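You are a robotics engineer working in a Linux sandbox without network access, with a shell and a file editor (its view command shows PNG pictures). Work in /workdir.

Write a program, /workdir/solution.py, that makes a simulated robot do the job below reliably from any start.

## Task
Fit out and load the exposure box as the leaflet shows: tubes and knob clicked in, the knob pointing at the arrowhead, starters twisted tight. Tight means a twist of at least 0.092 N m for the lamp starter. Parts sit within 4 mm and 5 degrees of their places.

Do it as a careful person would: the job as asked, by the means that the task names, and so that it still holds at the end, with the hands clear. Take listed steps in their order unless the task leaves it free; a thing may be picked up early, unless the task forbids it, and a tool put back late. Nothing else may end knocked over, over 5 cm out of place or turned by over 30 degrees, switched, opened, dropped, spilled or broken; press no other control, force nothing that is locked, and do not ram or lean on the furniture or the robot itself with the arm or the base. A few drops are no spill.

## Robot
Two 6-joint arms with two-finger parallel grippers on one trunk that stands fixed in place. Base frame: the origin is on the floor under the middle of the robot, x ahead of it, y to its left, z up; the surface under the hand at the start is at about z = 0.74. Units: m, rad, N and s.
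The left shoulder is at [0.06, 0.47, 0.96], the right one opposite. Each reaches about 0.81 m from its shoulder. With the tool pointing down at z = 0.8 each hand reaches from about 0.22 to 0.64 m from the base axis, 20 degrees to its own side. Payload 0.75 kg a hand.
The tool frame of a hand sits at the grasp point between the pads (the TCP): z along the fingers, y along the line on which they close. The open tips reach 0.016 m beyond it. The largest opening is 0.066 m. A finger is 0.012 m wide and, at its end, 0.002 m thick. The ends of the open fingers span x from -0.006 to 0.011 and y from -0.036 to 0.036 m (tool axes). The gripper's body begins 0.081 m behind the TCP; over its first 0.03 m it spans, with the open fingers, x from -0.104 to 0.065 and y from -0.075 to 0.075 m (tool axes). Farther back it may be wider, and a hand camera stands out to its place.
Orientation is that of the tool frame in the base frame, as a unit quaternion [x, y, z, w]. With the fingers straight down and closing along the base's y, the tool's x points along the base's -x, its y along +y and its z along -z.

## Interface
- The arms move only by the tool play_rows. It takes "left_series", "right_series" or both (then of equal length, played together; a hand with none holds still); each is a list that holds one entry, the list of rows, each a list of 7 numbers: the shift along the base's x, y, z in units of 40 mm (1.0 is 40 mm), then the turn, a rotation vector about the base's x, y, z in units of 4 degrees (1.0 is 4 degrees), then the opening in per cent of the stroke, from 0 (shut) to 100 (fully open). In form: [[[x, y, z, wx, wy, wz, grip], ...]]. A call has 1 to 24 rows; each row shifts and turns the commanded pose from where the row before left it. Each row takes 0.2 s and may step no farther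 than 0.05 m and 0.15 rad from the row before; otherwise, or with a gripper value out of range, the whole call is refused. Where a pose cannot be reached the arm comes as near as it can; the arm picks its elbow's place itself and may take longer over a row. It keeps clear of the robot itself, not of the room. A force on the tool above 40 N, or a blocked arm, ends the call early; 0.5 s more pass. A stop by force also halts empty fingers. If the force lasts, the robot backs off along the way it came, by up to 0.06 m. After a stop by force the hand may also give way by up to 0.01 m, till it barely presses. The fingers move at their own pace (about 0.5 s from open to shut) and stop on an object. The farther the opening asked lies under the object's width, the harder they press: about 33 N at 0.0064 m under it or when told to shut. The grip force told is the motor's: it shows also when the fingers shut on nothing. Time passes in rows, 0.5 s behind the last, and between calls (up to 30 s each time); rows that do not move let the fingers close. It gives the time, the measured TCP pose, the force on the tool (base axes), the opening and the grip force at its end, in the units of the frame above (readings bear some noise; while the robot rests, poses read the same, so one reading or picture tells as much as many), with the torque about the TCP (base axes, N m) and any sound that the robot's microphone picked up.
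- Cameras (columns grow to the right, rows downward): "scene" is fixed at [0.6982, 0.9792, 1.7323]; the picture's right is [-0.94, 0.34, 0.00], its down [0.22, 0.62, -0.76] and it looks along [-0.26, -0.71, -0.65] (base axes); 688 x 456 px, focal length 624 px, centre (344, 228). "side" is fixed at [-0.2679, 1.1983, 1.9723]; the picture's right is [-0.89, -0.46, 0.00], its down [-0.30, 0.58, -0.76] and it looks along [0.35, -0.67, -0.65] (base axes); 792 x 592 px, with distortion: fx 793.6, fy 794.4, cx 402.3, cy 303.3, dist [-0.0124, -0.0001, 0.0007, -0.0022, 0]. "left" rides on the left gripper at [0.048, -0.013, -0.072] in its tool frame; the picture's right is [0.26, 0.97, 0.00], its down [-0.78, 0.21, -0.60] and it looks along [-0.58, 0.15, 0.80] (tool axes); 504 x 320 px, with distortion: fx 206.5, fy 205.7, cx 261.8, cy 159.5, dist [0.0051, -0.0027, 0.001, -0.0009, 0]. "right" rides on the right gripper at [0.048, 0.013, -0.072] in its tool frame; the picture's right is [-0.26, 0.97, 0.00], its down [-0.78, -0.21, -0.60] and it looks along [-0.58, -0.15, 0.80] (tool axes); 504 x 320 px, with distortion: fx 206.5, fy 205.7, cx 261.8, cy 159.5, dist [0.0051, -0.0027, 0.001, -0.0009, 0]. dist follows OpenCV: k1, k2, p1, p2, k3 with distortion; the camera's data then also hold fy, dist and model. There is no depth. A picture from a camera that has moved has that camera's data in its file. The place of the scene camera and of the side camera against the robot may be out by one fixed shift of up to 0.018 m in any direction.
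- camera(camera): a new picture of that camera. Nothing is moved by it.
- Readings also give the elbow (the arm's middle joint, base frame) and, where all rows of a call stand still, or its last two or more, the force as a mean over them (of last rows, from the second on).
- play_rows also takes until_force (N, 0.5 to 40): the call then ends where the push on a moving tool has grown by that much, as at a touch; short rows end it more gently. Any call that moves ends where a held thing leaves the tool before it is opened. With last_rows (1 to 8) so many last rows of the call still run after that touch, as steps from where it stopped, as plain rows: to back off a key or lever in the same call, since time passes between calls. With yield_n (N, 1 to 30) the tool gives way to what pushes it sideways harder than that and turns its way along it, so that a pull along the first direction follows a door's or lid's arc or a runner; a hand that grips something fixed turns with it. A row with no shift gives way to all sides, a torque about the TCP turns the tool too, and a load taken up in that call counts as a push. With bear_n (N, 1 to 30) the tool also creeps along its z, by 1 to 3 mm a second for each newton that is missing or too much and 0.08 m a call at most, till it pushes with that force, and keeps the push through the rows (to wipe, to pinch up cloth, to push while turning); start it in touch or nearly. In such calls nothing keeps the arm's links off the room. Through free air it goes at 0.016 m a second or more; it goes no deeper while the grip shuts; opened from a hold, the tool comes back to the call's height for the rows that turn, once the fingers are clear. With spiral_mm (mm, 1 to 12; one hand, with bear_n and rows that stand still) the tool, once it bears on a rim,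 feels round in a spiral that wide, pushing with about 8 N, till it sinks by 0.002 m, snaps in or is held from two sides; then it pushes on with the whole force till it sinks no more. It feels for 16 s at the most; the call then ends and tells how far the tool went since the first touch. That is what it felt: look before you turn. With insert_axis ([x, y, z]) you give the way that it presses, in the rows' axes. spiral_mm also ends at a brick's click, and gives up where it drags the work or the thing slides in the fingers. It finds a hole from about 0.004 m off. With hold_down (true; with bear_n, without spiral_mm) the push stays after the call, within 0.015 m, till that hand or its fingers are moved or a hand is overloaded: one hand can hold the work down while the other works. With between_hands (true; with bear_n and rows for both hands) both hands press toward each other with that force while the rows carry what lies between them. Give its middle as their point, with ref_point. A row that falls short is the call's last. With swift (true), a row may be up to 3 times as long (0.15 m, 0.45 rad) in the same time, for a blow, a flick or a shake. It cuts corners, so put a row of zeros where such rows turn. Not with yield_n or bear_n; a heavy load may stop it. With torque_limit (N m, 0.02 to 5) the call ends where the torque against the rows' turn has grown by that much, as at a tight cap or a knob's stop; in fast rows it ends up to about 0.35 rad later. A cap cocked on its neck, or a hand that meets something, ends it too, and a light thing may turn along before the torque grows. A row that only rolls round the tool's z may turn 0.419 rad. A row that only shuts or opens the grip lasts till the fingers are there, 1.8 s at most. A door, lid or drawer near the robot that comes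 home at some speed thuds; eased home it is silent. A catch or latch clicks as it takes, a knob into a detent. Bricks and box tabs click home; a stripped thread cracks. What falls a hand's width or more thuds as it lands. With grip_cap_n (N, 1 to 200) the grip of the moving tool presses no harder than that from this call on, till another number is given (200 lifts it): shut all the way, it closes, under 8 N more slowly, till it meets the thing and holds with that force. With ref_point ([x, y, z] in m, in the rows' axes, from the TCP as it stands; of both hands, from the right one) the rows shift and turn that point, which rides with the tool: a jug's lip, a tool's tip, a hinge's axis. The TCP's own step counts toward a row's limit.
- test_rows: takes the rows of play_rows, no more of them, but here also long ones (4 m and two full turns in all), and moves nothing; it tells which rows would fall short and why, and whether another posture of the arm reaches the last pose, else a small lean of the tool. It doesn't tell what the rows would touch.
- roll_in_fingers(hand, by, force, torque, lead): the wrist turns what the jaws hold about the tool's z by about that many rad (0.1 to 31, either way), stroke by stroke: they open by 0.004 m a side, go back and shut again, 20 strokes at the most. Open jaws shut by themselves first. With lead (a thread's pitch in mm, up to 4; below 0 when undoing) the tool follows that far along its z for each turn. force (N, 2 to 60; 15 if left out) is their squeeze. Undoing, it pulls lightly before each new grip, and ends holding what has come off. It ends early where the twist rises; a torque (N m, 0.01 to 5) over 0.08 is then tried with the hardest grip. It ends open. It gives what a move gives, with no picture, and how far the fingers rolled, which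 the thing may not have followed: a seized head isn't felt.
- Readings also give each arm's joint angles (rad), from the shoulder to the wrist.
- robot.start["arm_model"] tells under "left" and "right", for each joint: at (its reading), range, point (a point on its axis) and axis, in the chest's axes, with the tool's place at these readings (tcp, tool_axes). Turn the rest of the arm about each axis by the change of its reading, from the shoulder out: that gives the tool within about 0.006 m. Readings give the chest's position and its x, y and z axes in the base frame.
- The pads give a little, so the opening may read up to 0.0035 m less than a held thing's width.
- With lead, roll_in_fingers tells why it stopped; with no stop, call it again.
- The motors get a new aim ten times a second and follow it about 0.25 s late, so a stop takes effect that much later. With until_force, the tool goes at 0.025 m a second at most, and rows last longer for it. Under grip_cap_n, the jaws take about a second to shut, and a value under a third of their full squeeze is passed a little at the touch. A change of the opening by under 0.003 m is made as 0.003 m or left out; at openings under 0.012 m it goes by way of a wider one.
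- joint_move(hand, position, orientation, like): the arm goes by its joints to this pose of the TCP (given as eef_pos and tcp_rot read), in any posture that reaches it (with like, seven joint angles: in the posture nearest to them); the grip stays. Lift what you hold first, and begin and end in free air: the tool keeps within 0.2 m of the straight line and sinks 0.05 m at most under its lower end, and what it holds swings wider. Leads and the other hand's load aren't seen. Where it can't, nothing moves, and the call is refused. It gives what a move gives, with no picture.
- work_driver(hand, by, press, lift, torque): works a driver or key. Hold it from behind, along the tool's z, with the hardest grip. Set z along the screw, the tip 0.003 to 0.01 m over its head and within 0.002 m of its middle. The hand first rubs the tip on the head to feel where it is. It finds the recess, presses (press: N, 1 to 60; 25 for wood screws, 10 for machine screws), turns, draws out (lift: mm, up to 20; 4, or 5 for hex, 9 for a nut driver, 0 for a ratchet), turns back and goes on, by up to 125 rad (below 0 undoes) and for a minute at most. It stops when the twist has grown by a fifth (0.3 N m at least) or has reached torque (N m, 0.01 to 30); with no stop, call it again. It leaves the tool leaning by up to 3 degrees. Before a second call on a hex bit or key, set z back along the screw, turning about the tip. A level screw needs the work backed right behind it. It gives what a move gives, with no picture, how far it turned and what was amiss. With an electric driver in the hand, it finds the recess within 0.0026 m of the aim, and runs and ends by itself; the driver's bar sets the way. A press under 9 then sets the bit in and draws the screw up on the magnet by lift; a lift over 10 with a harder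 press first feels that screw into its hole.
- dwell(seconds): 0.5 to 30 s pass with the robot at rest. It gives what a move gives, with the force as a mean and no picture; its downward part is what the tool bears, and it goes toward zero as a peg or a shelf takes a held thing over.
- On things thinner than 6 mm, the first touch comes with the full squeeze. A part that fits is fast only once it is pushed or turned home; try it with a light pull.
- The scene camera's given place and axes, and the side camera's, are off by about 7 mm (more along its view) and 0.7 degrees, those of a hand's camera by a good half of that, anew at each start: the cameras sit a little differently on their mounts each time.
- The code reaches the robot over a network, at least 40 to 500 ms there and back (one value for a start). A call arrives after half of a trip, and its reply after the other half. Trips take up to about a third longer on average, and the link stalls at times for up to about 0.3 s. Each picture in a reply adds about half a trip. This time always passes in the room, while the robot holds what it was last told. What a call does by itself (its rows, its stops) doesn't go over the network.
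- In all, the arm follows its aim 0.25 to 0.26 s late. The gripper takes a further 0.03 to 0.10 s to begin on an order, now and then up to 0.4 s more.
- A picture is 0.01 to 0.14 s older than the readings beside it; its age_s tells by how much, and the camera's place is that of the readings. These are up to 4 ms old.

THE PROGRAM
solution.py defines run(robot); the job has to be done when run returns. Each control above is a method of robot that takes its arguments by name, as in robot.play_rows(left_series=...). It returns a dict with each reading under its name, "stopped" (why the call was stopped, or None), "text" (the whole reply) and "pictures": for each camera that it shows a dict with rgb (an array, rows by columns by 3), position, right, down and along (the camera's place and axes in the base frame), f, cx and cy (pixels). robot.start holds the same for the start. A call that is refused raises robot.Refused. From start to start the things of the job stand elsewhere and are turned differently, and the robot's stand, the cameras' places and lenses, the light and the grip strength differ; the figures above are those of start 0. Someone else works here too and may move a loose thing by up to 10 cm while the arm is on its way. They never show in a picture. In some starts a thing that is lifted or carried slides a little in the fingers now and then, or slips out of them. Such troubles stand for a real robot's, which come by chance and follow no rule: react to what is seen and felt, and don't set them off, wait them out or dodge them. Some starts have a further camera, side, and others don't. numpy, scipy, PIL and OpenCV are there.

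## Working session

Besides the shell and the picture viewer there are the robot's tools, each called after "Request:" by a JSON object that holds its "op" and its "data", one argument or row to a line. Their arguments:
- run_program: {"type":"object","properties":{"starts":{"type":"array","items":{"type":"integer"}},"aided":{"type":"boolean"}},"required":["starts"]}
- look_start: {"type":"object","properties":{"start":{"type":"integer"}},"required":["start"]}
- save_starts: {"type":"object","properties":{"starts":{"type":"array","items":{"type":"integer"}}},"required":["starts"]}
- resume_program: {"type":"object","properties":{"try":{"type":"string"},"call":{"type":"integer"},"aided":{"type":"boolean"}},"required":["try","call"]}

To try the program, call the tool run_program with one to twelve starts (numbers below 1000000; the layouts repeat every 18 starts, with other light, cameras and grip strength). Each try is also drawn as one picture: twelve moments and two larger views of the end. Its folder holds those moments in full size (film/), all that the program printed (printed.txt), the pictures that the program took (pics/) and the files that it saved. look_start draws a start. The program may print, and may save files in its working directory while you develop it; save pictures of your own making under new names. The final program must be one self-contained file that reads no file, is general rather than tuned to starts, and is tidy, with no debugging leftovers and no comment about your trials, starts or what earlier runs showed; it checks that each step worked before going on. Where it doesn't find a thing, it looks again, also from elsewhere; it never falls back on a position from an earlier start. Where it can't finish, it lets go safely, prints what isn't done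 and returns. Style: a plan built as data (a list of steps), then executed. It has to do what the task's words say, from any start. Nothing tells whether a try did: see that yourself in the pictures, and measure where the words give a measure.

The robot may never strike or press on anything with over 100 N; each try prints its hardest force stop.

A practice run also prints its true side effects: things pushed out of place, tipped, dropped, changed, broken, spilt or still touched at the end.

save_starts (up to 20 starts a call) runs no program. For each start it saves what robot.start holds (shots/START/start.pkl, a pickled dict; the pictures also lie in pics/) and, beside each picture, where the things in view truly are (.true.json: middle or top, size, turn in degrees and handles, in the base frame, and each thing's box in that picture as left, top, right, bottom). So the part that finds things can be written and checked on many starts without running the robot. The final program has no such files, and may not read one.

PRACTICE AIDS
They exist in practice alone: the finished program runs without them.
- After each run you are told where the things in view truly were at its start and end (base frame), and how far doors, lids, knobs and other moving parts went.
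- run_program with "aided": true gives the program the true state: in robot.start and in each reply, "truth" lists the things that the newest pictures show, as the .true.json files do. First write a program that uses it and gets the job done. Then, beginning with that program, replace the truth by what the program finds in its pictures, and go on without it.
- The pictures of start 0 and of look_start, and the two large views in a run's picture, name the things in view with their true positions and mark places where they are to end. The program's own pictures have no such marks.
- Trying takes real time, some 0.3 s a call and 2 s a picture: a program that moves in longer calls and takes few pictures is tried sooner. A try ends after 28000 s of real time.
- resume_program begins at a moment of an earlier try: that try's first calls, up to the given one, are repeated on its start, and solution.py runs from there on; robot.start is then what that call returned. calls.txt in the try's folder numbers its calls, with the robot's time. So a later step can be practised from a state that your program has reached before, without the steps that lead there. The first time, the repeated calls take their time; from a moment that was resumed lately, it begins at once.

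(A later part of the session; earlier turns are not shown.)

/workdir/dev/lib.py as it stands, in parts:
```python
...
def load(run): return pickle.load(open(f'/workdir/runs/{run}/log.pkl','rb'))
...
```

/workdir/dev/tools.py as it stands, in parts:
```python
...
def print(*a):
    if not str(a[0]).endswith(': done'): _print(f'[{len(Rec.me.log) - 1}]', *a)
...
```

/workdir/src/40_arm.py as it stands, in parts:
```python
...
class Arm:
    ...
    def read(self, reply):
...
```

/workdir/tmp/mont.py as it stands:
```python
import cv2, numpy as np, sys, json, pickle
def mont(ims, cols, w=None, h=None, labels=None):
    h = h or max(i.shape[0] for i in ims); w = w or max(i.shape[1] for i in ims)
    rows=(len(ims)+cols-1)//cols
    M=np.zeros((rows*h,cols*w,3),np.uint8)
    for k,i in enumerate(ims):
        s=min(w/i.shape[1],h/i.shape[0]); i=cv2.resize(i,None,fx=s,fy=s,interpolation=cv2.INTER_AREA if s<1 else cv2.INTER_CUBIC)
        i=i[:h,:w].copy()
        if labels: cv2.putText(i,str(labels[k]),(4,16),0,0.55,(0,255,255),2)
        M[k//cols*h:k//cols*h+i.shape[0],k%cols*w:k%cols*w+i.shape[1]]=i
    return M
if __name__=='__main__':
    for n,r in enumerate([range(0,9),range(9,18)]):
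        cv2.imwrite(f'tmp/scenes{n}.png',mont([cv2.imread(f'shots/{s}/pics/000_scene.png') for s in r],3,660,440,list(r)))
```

Request:
{"op": "run_program", "data": {
  "starts": [36,39,42,47],
  "aided": true
}}

```text
start 36: the program crashed; ended at 624 s after 234 calls; force stops 0; side effects: none; picture: runs/022_start36/film.png
truly, at the start (base frame, m): framed glass middle [0.557, 0.316, 0.749], turned -170.0 degrees; pink coated screen middle [0.288, 0.374, 0.754], turned 105.0 degrees; pressure pad middle [0.236, -0.295, 0.765], turned -94.0 degrees; red ring weight middle [0.486, -0.538, 0.75], turned -110.0 degrees; red ring weight middle [0.26, -0.442, 0.75], turned -105.0 degrees; lamp tube middle [0.445, -0.353, 0.753], turned -111.0 degrees; lamp starter middle [0.312, -0.279, 0.75], turned 87.0 degrees; lamp tube middle [0.479, -0.366, 0.753], turned -111.0 degrees; lamp starter middle [0.354, -0.256, 0.758], turned -60.0 degrees; lamp tube middle [0.61, -0.426, 0.748], turned 88.0 degrees; lamp starter middle [0.374, -0.393, 0.75], turned -161.0 degrees; timer knob middle [0.355, -0.517, 0.748], turned 97.0 degrees; exposure box middle [0.385, -0.049, 0.767], turned -90.0 degrees; exposure leaflet middle [0.631, -0.058, 0.873], turned -92.0 degrees; tube rest middle [0.479, -0.366, 0.746], turned -111.0 degrees
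truly, at the end (base frame, m): framed glass middle [0.361, 0.026, 0.803], turned -88.0 degrees; pink coated screen middle [0.288, 0.374, 0.754], turned 105.0 degrees; pressure pad middle [0.236, -0.295, 0.765], turned -94.0 degrees; red ring weight middle [0.486, -0.538, 0.75], turned -110.0 degrees; red ring weight middle [0.26, -0.442, 0.75], turned -105.0 degrees; lamp tube middle [0.445, -0.353, 0.753], turned -111.0 degrees; lamp starter middle [0.312, -0.279, 0.75], turned 87.0 degrees; lamp tube middle [0.479, -0.366, 0.753], turned -111.0 degrees; lamp starter middle [0.354, -0.256, 0.758], turned -60.0 degrees; lamp tube middle [0.61, -0.426, 0.748], turned 88.0 degrees; lamp starter middle [0.374, -0.393, 0.75], turned -161.0 degrees; timer knob middle [0.355, -0.517, 0.748], turned 97.0 degrees; tube rest middle [0.479, -0.366, 0.746], turned -111.0 degrees
[83] 0 the glass is not between the fingers
time 623.1 cpu 53 calls 235
Traceback (most recent call last):
  File "solution.py", line 1867, in run
    try: globals().get('main', _run)(robot)
         ~~~~~~~~~~~~~~~~~~~~~~~~~~~^^^^^^^
  File "solution.py", line 1883, in main
    carry_out(arms, room, step, 0)
    ~~~~~~~~~^^^^^^^^^^^^^^^^^^^^^
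  File "solution.py", line 1715, in carry_out
    arm, goal = fetch(arms, room, step.kind, base_of(room, step).pose @ step.pose)
                ~~~~~^^^^^^^^^^^^^^^^^^^^^^^^^^^^^^^^^^^^^^^^^^^^^^^^^^^^^^^^^^^^^
  File "solution.py", line 1520, in fetch
    thing, leg = choose(arms, room, kind, goal, begun)
                 ~~~~~~^^^^^^^^^^^^^^^^^^^^^^^^^^^^^^^
  File "solution.py", line 1508, in choose
    raise Failure(f'no {kind} was found')
<run_path>.Failure: no glass was found

start 39: the program crashed; ended at 518 s after 220 calls; force stops 0; side effects: none; picture: runs/022_start39/film.png
truly, at the start (base frame, m): framed glass middle [0.649, 0.422, 0.749], turned 77.0 degrees; pink coated screen middle [0.427, 0.395, 0.754], turned -81.0 degrees; pressure pad middle [0.306, -0.217, 0.765], turned -123.0 degrees; red ring weight middle [0.282, -0.342, 0.75], turned -9.0 degrees; red ring weight middle [0.632, -0.327, 0.75], turned 166.0 degrees; lamp tube middle [0.483, -0.281, 0.753], turned -92.0 degrees; lamp starter middle [0.563, -0.134, 0.75], turned -155.0 degrees; lamp tube middle [0.519, -0.282, 0.753], turned -92.0 degrees; lamp starter middle [0.499, -0.153, 0.758], turned -102.0 degrees; lamp tube middle [0.555, -0.284, 0.753], turned -92.0 degrees; lamp starter middle [0.408, -0.242, 0.75], turned 18.0 degrees; timer knob middle [0.437, -0.383, 0.748], turned -17.0 degrees; exposure box middle [0.435, 0.051, 0.767], turned -90.0 degrees; tube rest middle [0.52, -0.282, 0.746], turned -92.0 degrees
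truly, at the end (base frame, m): framed glass middle [0.435, 0.099, 0.795], turned -90.0 degrees; pink coated screen middle [0.427, 0.395, 0.754], turned -81.0 degrees; pressure pad middle [0.306, -0.217, 0.765], turned -123.0 degrees; red ring weight middle [0.282, -0.342, 0.75], turned -9.0 degrees; red ring weight middle [0.632, -0.327, 0.75], turned 166.0 degrees; lamp tube middle [0.483, -0.281, 0.753], turned -92.0 degrees; lamp starter middle [0.563, -0.134, 0.75], turned -155.0 degrees; lamp tube middle [0.519, -0.282, 0.753], turned -92.0 degrees; lamp starter middle [0.499, -0.153, 0.758], turned -102.0 degrees; lamp tube middle [0.555, -0.284, 0.753], turned -92.0 degrees; lamp starter middle [0.408, -0.242, 0.75], turned 18.0 degrees; timer knob middle [0.437, -0.383, 0.748], turned -17.0 degrees; lid middle [0.82, -0.55, 0.821], turned -102.0 degrees; empty gold ink tub middle [0.82, -0.55, 0.781], turned -102.0 degrees; tube rest middle [0.52, -0.282, 0.746], turned -92.0 degrees
time 517.6 cpu 53 calls 221
Traceback (most recent call last):
  File "solution.py", line 1867, in run
    try: globals().get('main', _run)(robot)
         ~~~~~~~~~~~~~~~~~~~~~~~~~~~^^^^^^^
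  File "solution.py", line 1883, in main
    carry_out(arms, room, step, 0)
    ~~~~~~~~~^^^^^^^^^^^^^^^^^^^^^
  File "solution.py", line 1715, in carry_out
    arm, goal = fetch(arms, room, step.kind, base_of(room, step).pose @ step.pose)
                ~~~~~^^^^^^^^^^^^^^^^^^^^^^^^^^^^^^^^^^^^^^^^^^^^^^^^^^^^^^^^^^^^^
  File "solution.py", line 1520, in fetch
    thing, leg = choose(arms, room, kind, goal, begun)
                 ~~~~~~^^^^^^^^^^^^^^^^^^^^^^^^^^^^^^^
  File "solution.py", line 1508, in choose
    raise Failure(f'no {kind} was found')
<run_path>.Failure: no glass was found

start 42: the program crashed; ended at 193 s after 87 calls; force stops 2, the hardest at 40 N; side effects: ex glass is still touched; picture: runs/022_start42/film.png
truly, at the start (base frame, m): framed glass middle [0.701, 0.44, 0.749], turned 157.0 degrees; pink coated screen middle [0.417, 0.521, 0.754], turned 114.0 degrees; pressure pad middle [0.343, -0.192, 0.765], turned 106.0 degrees; red ring weight middle [0.539, -0.321, 0.75], turned -105.0 degrees; red ring weight middle [0.337, 0.077, 0.75], turned -70.0 degrees; lamp tube middle [0.554, -0.2, 0.753], turned -86.0 degrees; lamp starter middle [0.442, -0.133, 0.75], turned 56.0 degrees; lamp tube middle [0.59, -0.197, 0.753], turned -86.0 degrees; lamp starter middle [0.596, -0.1, 0.75], turned -173.0 degrees; lamp tube middle [0.689, -0.226, 0.748], turned 93.0 degrees; lamp starter middle [0.494, -0.23, 0.75], turned 98.0 degrees; timer knob middle [0.44, -0.292, 0.748], turned 98.0 degrees; exposure box middle [0.485, 0.101, 0.767], turned -90.0 degrees; tube rest middle [0.591, -0.197, 0.746], turned -86.0 degrees
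truly, at the end (base frame, m): framed glass middle [0.706, 0.44, 0.779], turned 157.0 degrees; pink coated screen middle [0.417, 0.521, 0.754], turned 114.0 degrees; pressure pad middle [0.343, -0.192, 0.765], turned 106.0 degrees; red ring weight middle [0.539, -0.321, 0.75], turned -105.0 degrees; red ring weight middle [0.337, 0.077, 0.75], turned -70.0 degrees; lamp tube middle [0.554, -0.2, 0.753], turned -86.0 degrees; lamp starter middle [0.442, -0.133, 0.75], turned 56.0 degrees; lamp tube middle [0.59, -0.197, 0.753], turned -86.0 degrees; lamp starter middle [0.596, -0.1, 0.75], turned -173.0 degrees; lamp tube middle [0.689, -0.226, 0.748], turned 93.0 degrees; lamp starter middle [0.494, -0.23, 0.75], turned 98.0 degrees; timer knob middle [0.44, -0.292, 0.748], turned 98.0 degrees; exposure leaflet middle [0.814, 0.08, 0.873], turned -93.0 degrees
[84] 0 the arm was stopped on its way (stopped in row 7 (left hand): the arm was blocked; the commanded pose is now the measured one)
time 193.2 cpu 33 calls 88
Traceback (most recent call last):
  File "solution.py", line 1883, in main
    carry_out(arms, room, step, 0)
    ~~~~~~~~~^^^^^^^^^^^^^^^^^^^^^
  File "solution.py", line 1716, in carry_out
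    thing, done = step.finish(arm, room, lower_into(arm, room, step, goal))
                                         ~~~~~~~~~~^^^^^^^^^^^^^^^^^^^^^^^
  File "solution.py", line 1596, in lower_into
    travel(arm, room, arm.solve(lifted(goal @ inverse(arm.held.pose), step.entry + 22)))
    ~~~~~~^^^^^^^^^^^^^^^^^^^^^^^^^^^^^^^^^^^^^^^^^^^^^^^^^^^^^^^^^^^^^^^^^^^^^^^^^^^^^^
  File "solution.py", line 1042, in travel
    raise Setback(f'the arm was stopped on its way ({stopped})')
<run_path>.Setback: the arm was stopped on its way (stopped in row 7 (left hand): the arm was blocked; the commanded pose is now the measured one)

During handling of the above exception, another exception occurred:

Traceback (most recent call last):
  File "solution.py", line 1867, in run
    try: globals().get('main', _run)(robot)
         ~~~~~~~~~~~~~~~~~~~~~~~~~~~^^^^^^^
  File "solution.py", line 1886, in main
    print(n, e); clear_hands(arms, room); take_stock(arms, room, 'glass')
                 ~~~~~~~~~~~^^^^^^^^^^^^
  File "solution.py", line 1735, in clear_hands
    put_aside(arms, arm, room)
    ~~~~~~~~~^^^^^^^^^^^^^^^^^
  File "solution.py", line 1502, in put_aside
    set_down(arm, room, pose)
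    ~~~~~~~~^^^^^^^^^^^^^^^^^
  File "solution.py", line 1483, in set_down
    travel(arm, room, arm.solve(lifted(pose @ inverse(arm.held.pose), 30)))
    ~~~~~~^^^^^^^^^^^^^^^^^^^^^^^^^^^^^^^^^^^^^^^^^^^^^^^^^^^^^^^^^^^^^^^^^
  File "solution.py", line 1042, in travel
    raise Setback(f'the arm was stopped on its way ({stopped})')
<run_path>.Setback: the arm was stopped on its way (stopped in row 6 (left hand): the force on the tool passed its limit at 40 N (the readings are from after the stop); the commanded pose is now the measured one)

start 47: the program ran to its end; ended at 666 s after 371 calls; force stops 1, the hardest at 40 N; side effects: none; picture: runs/022_start47/film.png
truly, at the start (base frame, m): framed glass middle [0.66, 0.432, 0.749], turned 13.0 degrees; pink coated screen middle [0.417, 0.383, 0.754], turned -75.0 degrees; pressure pad middle [0.353, -0.217, 0.765], turned -2.0 degrees; red ring weight middle [0.326, -0.421, 0.75], turned 73.0 degrees; red ring weight middle [0.461, -0.309, 0.75], turned -157.0 degrees; lamp tube middle [0.55, -0.211, 0.753], turned -100.0 degrees; lamp starter middle [0.424, -0.123, 0.75], turned 28.0 degrees; lamp tube middle [0.585, -0.217, 0.753], turned -100.0 degrees; lamp starter middle [0.545, -0.106, 0.75], turned -171.0 degrees; lamp tube middle [0.621, -0.223, 0.753], turned -100.0 degrees; lamp starter middle [0.449, -0.194, 0.758], turned -88.0 degrees; timer knob middle [0.344, -0.319, 0.748], turned 178.0 degrees; exposure box middle [0.485, 0.101, 0.767], turned -90.0 degrees; tube rest middle [0.586, -0.217, 0.746], turned -100.0 degrees
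truly, at the end (base frame, m): framed glass middle [0.485, 0.149, 0.795], turned -90.0 degrees; pink coated screen middle [0.486, 0.151, 0.805], turned -90.0 degrees; pressure pad middle [0.487, 0.151, 0.818], turned -91.0 degrees; red ring weight middle [0.486, 0.11, 0.824], turned 128.0 degrees; red ring weight middle [0.489, 0.193, 0.824], turned -112.0 degrees; lamp tube middle [0.55, -0.211, 0.753], turned -100.0 degrees; lamp starter middle [0.424, -0.123, 0.75], turned 28.0 degrees; lamp tube middle [0.585, -0.217, 0.753], turned -100.0 degrees; lamp starter middle [0.545, -0.106, 0.75], turned -171.0 degrees; lamp tube middle [0.621, -0.223, 0.753], turned -100.0 degrees; lamp starter middle [0.449, -0.194, 0.758], turned -88.0 degrees; timer knob middle [0.344, -0.319, 0.748], turned 178.0 degrees
time 665.7 cpu 44 calls 372
```

```bash
cd /workdir; for r in 36 39 42 47; do echo == $r; python dev/tr.py 022_start$r; done; python dev/tr.py 022_start42 70 90
```

```text
== 36

1 t=4 cpu=0 survey: [74] offset 2.5 0.1 rub 1 [74] leg ('left', 21, 10, 0, array([554., 313.,  -0.]), array([379.,  -3.,  46.]), True) 
75 t=192 cpu=34 glass 0: [81] STOP stopped in row 24 (left hand): the held  [83] SETBACK the glass is not between the fingers [87] box 379.4 -53.2 [89] offset 2.1 2.2 rub 0 
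90 t=225 cpu=38 glass 1: 
== 39

1 t=3 cpu=0 survey: [74] offset 0.5 -2.4 rub 1 [74] leg ('left', 7, 10, 1, array([642., 427.,  -0.]), array([433., 103.,  46.]), True) 
75 t=172 cpu=30 glass 0: [96] misfit 0.3 -0.1 0.2 | -1.7 -1.2 -0.4 [96] offset -2.3 2.0 rub 0 [96] leg ('left', 14, 10, 2, array([433., 103.,  46.]), array([433., 103.,  46.]), True) 
97 t=206 cpu=31 glass 1: 
== 42

1 t=3 cpu=1 survey: [74] offset -2.4 -0.6 rub 1 [74] leg ('left', 20, 10, 34, array([701., 439.,  -0.]), array([484., 149.,  46.]), True) 
75 t=178 cpu=33 glass 0: [83] STOP stopped in row 4 (left hand): the force  [84] SETBACK the arm was stopped on its way (stopped in row 7 (left hand): the arm was blocked; the commanded pose is now the measured one) [84] STOP stopped in row 7 (left hand): the arm wa [86] STOP stopped in row 1 (left hand): the arm wa [87] SETBACK the arm was stopped on its way (stopped in row 6 (left hand): the force on the tool passed its limit at 40 N (the readings are from after the stop); the commanded pose is now the measured one) [87] STOP stopped in row 6 (left hand): the force  
== 47

1 t=3 cpu=0 survey: [86] offset 2.4 -0.8 rub 1 [86] leg ('left', 8, 10, 12, array([662., 434.,  -1.]), array([486., 152.,  46.]), True) 
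87 t=212 cpu=34 glass 0: [104] STOP stopped in row 5 (left hand): the force  [111] misfit 1.1 -1.6 -2.0 | -1.8 -1.2 -0.5 [111] offset 2.7 -1.3 rub 0 [111] leg ('left', 14, 10, 2, array([487., 150.,  44.]), array([486., 152.,  46.]), True) 
112 t=253 cpu=34 glass 1: [134] misfit 1.3 -1.1 -1.7 | -0.4 -0.4 -0.3 [134] offset -2.6 2.4 rub 1 [134] leg ('left', 14, 10, 1, array([487., 151.,  44.]), array([486., 152.,  46.]), True) 
135 t=284 cpu=35 glass 2: [156] misfit -0.8 1.5 -0.3 | -1.9 -0.1 -0.7 [156] offset -1.8 -0.8 rub 0 [156] leg ('left', 14, 10, 2, array([485., 153.,  46.]), array([486., 152.,  46.]), True) 
157 t=315 cpu=36 glass 3: [179] misfit -0.0 -0.5 -2.2 | -0.7 -0.3 -0.3 [179] offset -2.5 -0.1 rub 1 [179] leg ('left', 14, 10, 1, array([486., 151.,  44.]), array([486., 152.,  46.]), True) 
180 t=348 cpu=37 glass 4: [200] misfit 0.1 -0.4 -2.1 | -0.6 -0.3 -0.3 [200] offset 0.5 -1.9 rub 1 [200] leg ('left', 14, 10, 1, array([486., 152.,  44.]), array([486., 152.,  46.]), True) 
201 t=377 cpu=38 glass 5: [222] misfit 0.9 -0.8 0.1 | -2.3 -0.2 -0.9 [222] leg ('left', 14, 10, 2, array([487., 151.,  46.]), array([486., 152.,  46.]), True) 
223 t=408 cpu=38 glass: [244] misfit -1.6 0.9 2.4 | -0.3 -0.7 -0.2 [244] leg ('left', 0, 18, 0, array([418., 384.,  -0.]), array([486., 152.,  51.]), True) 
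245 t=440 cpu=39 screen: [266] misfit 0.7 1.1 -0.7 | -0.3 0.1 0.2 [266] leg ('right', 0, 14, 0, array([ 354., -216.,   -0.]), array([310.,   5.,   0.]), False) 
267 t=474 cpu=40 pad: [280] leg ('left', 0, 14, 0, array([310.,   7.,   0.]), array([487., 153.,  52.]), True) [302] misfit -0.2 0.8 0.4 | 1.1 -0.2 -0.1 [302] leg ('right', 0, 44, 0, array([ 464., -309.,   -0.]), array([290.,   5.,   0.]), False) 
303 t=537 cpu=42 weight 1: [318] leg ('left', 0, 44, 0, array([291.,   7.,   0.]), array([486., 196.,  74.]), True) [337] misfit 0.9 -0.1 0.0 | -0.2 0.3 1.4 [337] leg ('right', 0, 44, 0, array([ 328., -421.,   -0.]), array([290.,   5.,   0.]), False) 
338 t=602 cpu=43 weight 2: [351] leg ('left', 0, 44, 0, array([291.,   5.,   0.]), array([487., 112.,  73.]), True) [370] misfit -0.2 0.1 1.2 | -0.0 0.0 -0.0 
70 l look>travel (320.1,286.6,234.7) err(-0.2,-2.3,-1.3)
71 l main>survey>look
72 l look>travel (280.2,57.7,214.2) err(-0.2,-0.2,0.8)
73 l main>survey>look
74 l survey>travel (320.6,469.9,317.3) err(-0.9,1.0,1.4) offset -2.4 -0.6 rub 1 leg ('left', 20, 10, 34, ([701., 439.,  -0.]), ([484., 149.,  46.]), True)
76 l fetch>travel (727.6,510.0,74.3) err(5.3,0.7,3.8)
77 l main>fetch
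78 l close_on>glide (725.0,510.9,46.2) err(1.4,1.4,1.1) F(-14,-2,4) g24.6
79 l settle>nudge (723.8,509.5,45.8) err(-0.0,0.1,-0.0) F(3,-0,-2) g24.6
80 l close_on>glide (723.6,508.5,21.1) err(0.1,-1.0,-0.0) F(-17,-2,5) g24.6
81 l fetch>close_on>grip (725.5,509.0,22.3) F(-21,-2,4) g11.6
82 l lift_out>glide (720.9,507.6,33.4) err(-4.7,-1.4,-13.9) F(28,4,-14) g11.6 held(697.6,437.6,12.7) true(697.1,439.6,12.0) 1 yaw-113/-113
83 l lower_into>travel (715.4,503.8,30.2) err(304.2,360.5,-65.6) STOP stopped in row 4 (left hand): the force on the tool passed i
84 l lower_into>travel (715.9,499.3,40.4) err(304.7,356.0,-55.5) STOP stopped in row 7 (left hand): the arm was blocked; the comma SETBACK the arm was stopped on its way (stopped in row 7 (left hand): the arm was blocked; the commanded pose is now the measured one)
85 l lift_out>glide (717.4,497.6,49.3) err(1.5,-1.7,-16.1) F(25,4,-22) g11.6 held(692.5,426.9,33.6) true(693.1,429.5,33.0) 5 yaw-113/-113
86 l set_down>travel (717.5,497.4,49.4) err(-7.9,-11.3,-2.9) STOP stopped in row 1 (left hand): the arm was blocked; the comma
87 l set_down>travel (728.8,507.8,52.1) err(3.4,-0.8,-0.2) STOP stopped in row 6 (left hand): the force on the tool passed i SETBACK the arm was stopped on its way (stopped in row 6 (left hand): the force on the tool passed its limit at 40 N (the readings are from after the stop); the commanded pose is now the measured one)
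```

```bash
cd /workdir; python dev/tr.py 022_start36 70 100;  cat dev/lib.py dev/pv.py
```

```text
70 l look>travel (324.1,279.6,245.6) err(1.4,-2.6,3.1)
71 l main>survey>look
72 l look>travel (273.2,55.8,220.2) err(-1.1,0.5,-0.0)
73 l main>survey>look
74 l survey>travel (317.5,466.4,315.2) err(-0.6,1.3,-0.1) offset 2.5 0.1 rub 1 leg ('left', 21, 10, 0, ([554., 313.,  -0.]), ([379.,  -3.,  46.]), True)
75 l fetch>travel (547.2,384.5,76.2) err(2.3,-0.7,1.7)
76 l main>fetch
77 l close_on>glide (543.3,385.4,48.7) err(-0.8,0.3,-1.9) F(3,-0,4) g25.2
78 l close_on>glide (542.5,385.5,24.4) err(-1.6,0.4,-2.2) F(-12,1,4) g25.2
79 l fetch>close_on>grip (544.4,385.1,24.9) F(-5,1,6) g11.5
80 l lift_out>glide (545.1,385.1,47.2) err(0.7,-0.0,-2.8) F(0,1,-11) g11.5 held(553.5,312.7,23.8) true(552.6,314.0,21.0) 1 yaw-80/-81
81 l lower_into>travel (296.1,13.8,187.1) err(-9.6,12.8,90.8) STOP stopped in row 24 (left hand): the held thing left the tool;
82 l lower_into>travel (311.0,-7.0,118.7) err(5.2,-8.0,22.4)
83 l lower_into>glide (307.0,-2.5,92.1) err(1.3,-3.5,11.8) F(2,-4,4) g0.0 held(380.3,-6.5,70.2) true(354.8,23.5,54.0) 1 yaw2/-0 SETBACK the glass is not between the fingers
84 l main>clear_hands>grip (306.8,-2.1,90.9) F(2,-3,4) g30.0
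85 l clear_hands>glide (306.1,-0.5,128.4) err(-0.7,1.6,-2.6) F(-0,1,-7) g30.0
86 l look>travel (369.6,-26.6,251.2) err(-0.9,1.5,5.3)
87 l main>take_stock>look box 379.4 -53.2
88 l look>travel (370.4,15.6,226.3) err(-1.7,-1.6,-3.1)
89 l main>take_stock>look offset 2.1 2.2 rub 0
90 l look>travel (372.1,12.8,191.8) err(0.0,0.3,1.1)
91 l choose>look_for>look
92 l look>travel (384.9,17.5,188.1) err(-0.0,-0.5,-2.1)
93 l choose>look_for>look
94 l look>travel (412.2,-27.5,186.3) err(2.1,0.6,3.4)
95 l choose>look_for>look
96 l look>travel (453.8,94.3,187.6) err(-0.9,0.0,-2.6)
97 l choose>look_for>look
98 l look>travel (280.9,-50.8,192.5) err(-1.0,0.4,1.8)
99 l choose>look_for>look
100 l look>travel (296.0,94.6,188.2) err(1.2,0.3,-2.0)
"""loads the sources as one namespace, for offline work"""
import glob as _g, pickle, json, os, time, sys
sys.path.insert(0,'/workdir/tmp')
for _f in sorted(_g.glob('/workdir/src/[1-8]*.py')): exec(compile(open(_f).read(),_f,'exec'))
from mont import mont
np.set_printoptions(precision=2,suppress=True,linewidth=200)
def load(run): return pickle.load(open(f'/workdir/runs/{run}/log.pkl','rb'))
_maps={}
def picture(run,log,i,cam):
    if run not in _maps:
        m={}
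        for c in('left','right','scene','side'):
            files=sorted(_g.glob(f'/workdir/runs/{run}/pics/*_{c}.png'),key=lambda f:int(os.path.basename(f).split('_')[0]))
            idx=[k for k,e in enumerate(log) if c in (e[2].get('pictures') or {})]
            m.update({(k,c):f for k,f in zip(idx[::-1],files[::-1])})
        _maps[run]=m
    return dict(log[i][2]['pictures'][cam],rgb=cv2.imread(_maps[run][i,cam])[:,:,::-1].copy())
def draw(v,items=(),k=2,mask=False,gamma=0.75):
    im=255*(np.clip(v.rgb[:,:,::-1],0,255)/255)**gamma
    if mask: im[...,2]+=60*(1-v.free)
    im=cv2.resize(np.clip(im,0,255).astype(np.uint8),None,fx=k,fy=k,interpolation=cv2.INTER_CUBIC)
    for kind,M in items:
        for p in (visible_edges(v,SHAPES[kind],M,())[1]+0.5)*k-0.5: cv2.circle(im,(int(p[0]*16),int(p[1]*16)),12,(0,0,255),-1,cv2.LINE_AA,4)
    return im
def show(ims,cols,w,h,labels=None): cv2.imwrite('/workdir/tmp/a.png',mont(ims,cols,w,h,labels) if labels else mont(ims,cols,w,h))
def told(p):
    M=shift(*(np.array(p['position'])*1000-[0,0,740])); M[:3,:3]=Rotation.from_matrix(np.array([p['right'],p['down'],p['along']]).T).as_matrix(); return M
def tcp(r,s):
    M=shift(*(np.array(r[s+'_eef_pos'])*1000-[0,0,740])); M[:3,:3]=Rotation.from_quat(r[s+'_tcp_rot']).as_matrix(); return M
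def plot(D,w=420,h=280,title='',dots=False,x=None):
    D=np.asarray(D,float).reshape(len(D),-1); im=np.full((h,w,3),255,np.uint8); lo,hi=min(D.min(),0),max(D.max(),0)+1e-9
    x=np.arange(len(D)) if x is None else np.asarray(x,float); xs=35+(x-x.min())/max(np.ptp(x),1e-9)*(w-45); fy=lambda y:h-12-(y-lo)/(hi-lo)*(h-30)
    st=10**np.floor(np.log10((hi-lo)/2)); st*=2 if (hi-lo)/st>10 else 1
    for y in np.arange(np.ceil(lo/st)*st,hi,st): cv2.line(im,(30,int(fy(y))),(w,int(fy(y))),(215,215,215) if abs(y)>1e-9 else (0,0,0)); cv2.putText(im,f'{y:g}'[:5],(0,int(fy(y))+4),0,.38,(0,0,0))
    for c,d in zip([(0,0,220),(0,160,0),(220,0,0),(0,170,220),(200,0,200),(120,120,120)],D.T):
        P=np.c_[xs,fy(d)].astype(np.int32)
        if dots:
            for p in P: cv2.circle(im,tuple(p),2,c,-1)
        else: cv2.polylines(im,[P],False,c,1,cv2.LINE_AA)
    cv2.putText(im,f'{title} x:{x.min():.3g}..{x.max():.3g}',(40,12),0,.45,(0,0,0)); return im
exec(open('/workdir/dev/tools.py').read().split('def true_pose')[1].split('def extra')[0].join(['def true_pose','']))
_casts={}
def cast_of(run,log,side):
    if (run,side) not in _casts:
        c=[view_at(run,log,i,0).own_cast() for i in [i for i,e in enumerate(log) if e[0]=='camera' and e[1]['camera']==side][:18]]
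        _casts[run,side]=np.median([x for x in c if x is not None],0)
    return _casts[run,side]
def views(run,whats,log=None):
    """(view, tags, true things in the estimated world) with the final calibration"""
    log=log or load(run); cal={t['side']:t['cal'] for _,_,_,t in log if 'cal' in t}
    tb=[true_pose(t)[1] for e in log for t in e[2].get('truth',[]) if 'box' in t['name']][0]; W=views.W=cal["right"][3]@inverse(tb)
    for i,(n,kw,r,t) in enumerate(log):
        if n=='camera' and t.get('what') in whats:
            zero,base,mount=cal[t['side']][:3]; v=View(picture(run,log,i,t['side']),base@forward(t['joints']+zero)@mount,cast_of(run,log,t['side']))
            for side,part in product((-1,1),(np.vstack([FINGER_TIP,FINGER_WAIST,FINGER_ROOT]),KNUCKLE)): v.cover(transform(inverse(mount),on_finger(part,t['gap'],side)))
            T=[true_pose(x) for x in r['truth']]
            yield v,t,[Thing(k,W@M) for k,M in T if k in SHAPES]
def crop(v,items,k=3,pad=12):
    uv=np.vstack([v.project(transform(M,SHAPES[kd].points)) for kd,M in items]); lo=np.clip(uv.min(0)-pad,0,v.size-8).astype(int)*k; hi=np.clip(uv.max(0)+pad,8,v.size).astype(int)*k
    return draw(v,items,k)[lo[1]:hi[1],lo[0]:hi[0]]
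RUNS8=[f'008_start{n}' for n in(0,2,3,6,10,15)]
def layout(k):
    """arms and a room from the truth of a saved start"""
    class R: start=pickle.load(open(f'/workdir/shots/{k}/start.pkl','rb'))
    T={}
    for f in _g.glob(f'/workdir/shots/{k}/pics/*.true.json'):
        for t in json.load(open(f))['things']: T[t['name'],tuple(np.round(t['centre'],2))]=t
    room=Room(); room.things+=[Thing(*true_pose(t)) for t in T.values() if true_pose(t)[0] in SHAPES]
    room.box.fitted=True; room.bare=5.*((GRID[...,0]>room.box.pose[0,3]-200)&(abs(GRID[...,1])<650))
    for t in T.values():
        if "rest" in t["name"]: room.covered=9.*(abs(transform(inverse(true_pose(t)[1]),GRID)[...,:2])<52).all(-1)
    return [Arm(R,'left'),Arm(R,'right')],room
def shots_of(run,whats,log=None):
    """(index, view as the program had it, tags, true things in the estimated world)"""
    log=log or load(run); cal={t['side']:t['cal'] for _,_,_,t in log if 'cal' in t}
    tb=[true_pose(t)[1] for e in log for t in e[2].get('truth',[]) if 'box' in t['name']][0]; W=views.W=cal["right"][3]@inverse(tb)
    for i,(n,kw,r,t) in enumerate(log):
        if n=='camera' and t.get('what') in whats:
            v=View(picture(run,log,i,t['side']),t['pose'],cast_of(run,log,t['side']))
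            for side,part in product((-1,1),(np.vstack([FINGER_TIP,FINGER_WAIST,FINGER_ROOT]),KNUCKLE)): v.cover(transform(inverse(t['mount']),on_finger(part,t['gap'],side)))
            yield i,v,t,[Thing(k,W@M) for k,M in map(true_pose,r['truth']) if k in SHAPES]

def view_at(run,log,i,cast=1):
    """the picture of call i as the program had it"""
    t=log[i][3]; v=View(picture(run,log,i,t['side']),t['pose'],cast_of(run,log,t['side']) if cast else np.zeros(3)); v.joints=t['joints']
    for side,part in product((-1,1),(np.vstack([FINGER_TIP,FINGER_WAIST,FINGER_ROOT]),KNUCKLE)): v.cover(transform(inverse(t['mount']),on_finger(part,t['gap'],side)))
    return v
def world(log):
    """true -> estimated world"""
    return [t['box'] for *_,t in log if 'box' in t][0]@inverse([true_pose(t)[1] for e in log for t in e[2].get('truth',[]) if 'box' in t['name']][0])

def replay_view(a,run,log,i):
    """Arm.view of the present code on a logged picture"""
    t=log[i][3]; a.joints,a.gap=t['joints'],t['gap']
    class R:
        @staticmethod
        def camera(camera): return dict(pictures={camera:picture(run,log,i,camera)})
    a.robot=R; return a.view()
def stored(kind,*whats):
    if not hasattr(stored,'D'): stored.D=pickle.load(open('/workdir/tmp/views.pkl','rb'))
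    for d in stored.D:
        if d['kind']==kind and d['what'] in whats:
            v=View(d['pic'],d['pose'],d['cast']); v.free=d['free'].astype(np.float32); yield d,v
def err_of(P,M):
    """error of P against truth M in the truth's axes (mm, deg), modulo half turns"""
    e=to_vector(inverse(M)@P)
    if abs(e[5])>2: e=to_vector(inverse(M)@P@turn(Z,np.pi))
    return e*[1,1,1,1/DEG,1/DEG,1/DEG]
"""pictures: python dev/pv.py [-r] RUN:i,j,k ...   (-r: raw, no overlay)"""
exec(open('/workdir/dev/lib.py').read())
ims=[];lab=[]; raw='-r' in sys.argv
for a in sys.argv[1:]:
    if ':' not in a: continue
    run,idx=a.split(':'); log=load(run)
    for i in map(int,idx.split(',')):
        t=log[i][3]; v=view_at(run,log,i); it=[]
        if t['held']: it=[(t['held'][0],t['pose']@inverse(t['mount'])@t.get('held_after',t['held'][1]))]
        it+=[(k,M) for k,M,f in t.get('things_after',t['things']) if k not in('stand','leaflet') and not(t['held'] and not f)]
        ims.append(draw(v,[] if raw else it,2)); lab.append(f"{run} {i} {t['stack'][-2]}")
n=len(ims); cols=1 if n==1 else 2 if n<=6 else 3; w={1:1008,2:756,3:504}[cols]
show(ims,cols,w,w*320//504,lab)
```

```bash
cd /workdir; cat > tmp/t80.py <<'E'
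exec(open('/workdir/dev/lib.py').read())
np.set_printoptions(precision=3)
log=load(sys.argv[1])
for i in range(int(sys.argv[2]),int(sys.argv[3])+1):
    n,kw,r,t=log[i]
    if n!='play_rows' or 'aims' not in t: continue
    s=t['side']
    print(i,t['stack'][-3:],'t',r['time_s'],'rows',len(kw[s+'_series'][0]),'\n  q',t['joints'],'F',r[s+'_contact_force'],r[s+'_wrist_torque'],'\n  aims',t['aims'][:8].tolist() if 0 else '')
    print(np.array2string(t['aims'][:8],prefix='  '))
    print('  ',r['stopped'], [l for l in r['text'].split('\n') if not l.startswith(('left','right','time','chest'))])
E
python tmp/t80.py 022_start42 80 87
```

```text
80 ['glide', 'drive', 'command'] t 183.4 rows 5 
  q [ 0.143  1.086  0.906 -0.471  0.688 -2.215] F [-17.1, -2.4, 4.6] [-0.05, 0.25, -0.08] 
  aims 
[[ 0.145  1.035  0.889 -0.468  0.704 -2.23 ]
   [ 0.142  1.047  0.886 -0.47   0.696 -2.225]
   [ 0.142  1.059  0.883 -0.472  0.689 -2.221]
   [ 0.141  1.072  0.879 -0.473  0.681 -2.217]
   [ 0.141  1.072  0.879 -0.473  0.681 -2.217]]
   None []
81 ['close_on', 'grip', 'command'] t 184.4 rows 1 
  q [ 0.143  1.089  0.897 -0.469  0.688 -2.215] F [-21.1, -2.2, 4.2] [-0.07, -0.14, -0.01] 
  aims 
[[ 0.141  1.072  0.879 -0.473  0.681 -2.217]]
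   None []
82 ['glide', 'drive', 'command'] t 185.8 rows 4 
  q [ 0.143  1.061  0.906 -0.45   0.73  -2.248] F [27.8, 4.2, -14.4] [0.28, -0.38, 0.14] 
  aims 
[[ 0.143  1.     0.891 -0.473  0.7   -2.244]
   [ 0.143  0.984  0.894 -0.466  0.711 -2.253]
   [ 0.143  0.968  0.896 -0.459  0.723 -2.263]
   [ 0.143  0.968  0.896 -0.459  0.723 -2.263]]
   None []
83 ['travel', 'drive', 'command'] t 187.1 rows 24 
  q [ 0.143  1.061  0.911 -0.459  0.757 -2.234] F [-6.6, -1.2, -0.6] [0.19, 0.17, -0.11] 
  aims 
[[ 0.143  0.973  0.885 -0.471  0.745 -2.26 ]
   [ 0.143  0.941  0.885 -0.472  0.774 -2.26 ]
   [ 0.143  0.895  0.884 -0.473  0.816 -2.26 ]
   [ 0.143  0.849  0.884 -0.474  0.857 -2.26 ]
   [ 0.143  0.803  0.884 -0.475  0.899 -2.261]
   [ 0.143  0.757  0.884 -0.475  0.941 -2.261]
   [ 0.133  0.723  0.884 -0.458  0.978 -2.229]
   [ 0.104  0.721  0.884 -0.435  1.006 -2.148]]
   stopped in row 4 (left hand): the force on the tool passed its limit at 40 N (the readings are from after the stop); the commanded pose is now the measured one ['stops so far: 1, the hardest at 40 N', 'stopped in row 4 (left hand): the force on the tool passed its limit at 40 N (the readings are from after the stop); the commanded pose is now the measured one']
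84 ['travel', 'drive', 'command'] t 189.1 rows 24 
  q [ 0.143  1.059  0.878 -0.466  0.813 -2.248] F [6.9, 1.6, -2.0] [0.09, 0.16, -0.04] 
  aims 
[[ 0.143  0.983  0.89  -0.481  0.764 -2.246]
   [ 0.143  0.969  0.89  -0.481  0.777 -2.246]
   [ 0.143  0.949  0.89  -0.481  0.795 -2.246]
   [ 0.143  0.929  0.89  -0.482  0.812 -2.246]
   [ 0.143  0.909  0.89  -0.482  0.83  -2.246]
   [ 0.143  0.889  0.89  -0.483  0.848 -2.246]
   [ 0.143  0.869  0.889 -0.483  0.866 -2.246]
   [ 0.143  0.849  0.889 -0.483  0.884 -2.246]]
   stopped in row 7 (left hand): the arm was blocked; the commanded pose is now the measured one ['stops so far: 2, the hardest at 40 N', 'stopped in row 7 (left hand): the arm was blocked; the commanded pose is now the measured one']
85 ['glide', 'drive', 'command'] t 190.7 rows 5 
  q [ 0.141  1.058  0.846 -0.452  0.853 -2.3  ] F [24.9, 3.9, -21.7] [0.18, -0.13, 0.0] 
  aims 
[[ 0.143  0.972  0.869 -0.473  0.827 -2.276]
   [ 0.143  0.958  0.868 -0.467  0.839 -2.285]
   [ 0.143  0.944  0.847 -0.461  0.853 -2.294]
   [ 0.143  0.944  0.847 -0.461  0.853 -2.294]]
   None ['stops so far: 2, the hardest at 40 N']
86 ['travel', 'drive', 'command'] t 191.4 rows 4 
  q [ 0.141  1.058  0.846 -0.454  0.853 -2.288] F [6.4, 0.6, -2.1] [0.23, -0.02, -0.02] 
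  aims 
[[ 0.141  0.979  0.851 -0.463  0.813 -2.291]
   [ 0.141  0.965  0.883 -0.457  0.75  -2.266]
   [ 0.144  0.958  0.898 -0.455  0.718 -2.253]
   [ 0.144  0.958  0.898 -0.455  0.718 -2.253]]
   stopped in row 1 (left hand): the arm was blocked; the commanded pose is now the measured one ['stops so far: 3, the hardest at 40 N', 'stopped in row 1 (left hand): the arm was blocked; the commanded pose is now the measured one']
87 ['travel', 'drive', 'command'] t 193.2 rows 6 
  q [ 0.143  1.049  0.873 -0.447  0.749 -2.251] F [-2.3, -1.0, -2.1] [0.37, -0.36, 0.09] 
  aims 
[[ 0.141  0.981  0.846 -0.465  0.824 -2.285]
   [ 0.141  0.972  0.867 -0.461  0.782 -2.273]
   [ 0.144  0.963  0.888 -0.457  0.74  -2.26 ]
   [ 0.144  0.958  0.898 -0.455  0.718 -2.253]
   [ 0.144  0.958  0.898 -0.455  0.718 -2.253]]
   stopped in row 6 (left hand): the force on the tool passed its limit at 40 N (the readings are from after the stop); the commanded pose is now the measured one ['stops so far: 4, the hardest at 40 N', 'stopped in row 6 (left hand): the force on the tool passed its limit at 40 N (the readings are from after the stop); the commanded pose is now the measured one']
```

```bash
cd /workdir; python dev/pv.py 022_start36:87,89,93 022_start39:96,98,100; python dev/tr.py 022_start39 94 104
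```

```text
94 l let_go>glide (503.0,103.1,117.5) err(-1.0,1.7,-1.7) F(0,0,-5) g17.6
95 l look>travel (428.4,77.2,183.6) err(1.1,0.2,3.7)
96 l misfit>look seen(-0.1,0.1,-0.2) misfit 0.3 -0.1 0.2 | -1.7 -1.2 -0.4 offset -2.3 2.0 rub 0 leg ('left', 14, 10, 2, ([433., 103.,  46.]), ([433., 103.,  46.]), True)
97 l fetch>travel (357.8,99.8,113.8) err(-1.8,-1.0,-5.4)
98 l main>fetch
99 l look>travel (416.9,106.0,187.7) err(-2.4,0.0,1.1)
100 l choose>look_for>look
101 l look>travel (430.3,128.6,184.2) err(-0.0,-0.2,-1.1)
102 l choose>look_for>look
103 l look>travel (436.2,74.2,185.7) err(-0.2,1.7,-0.9)
104 l choose>look_for>look
```

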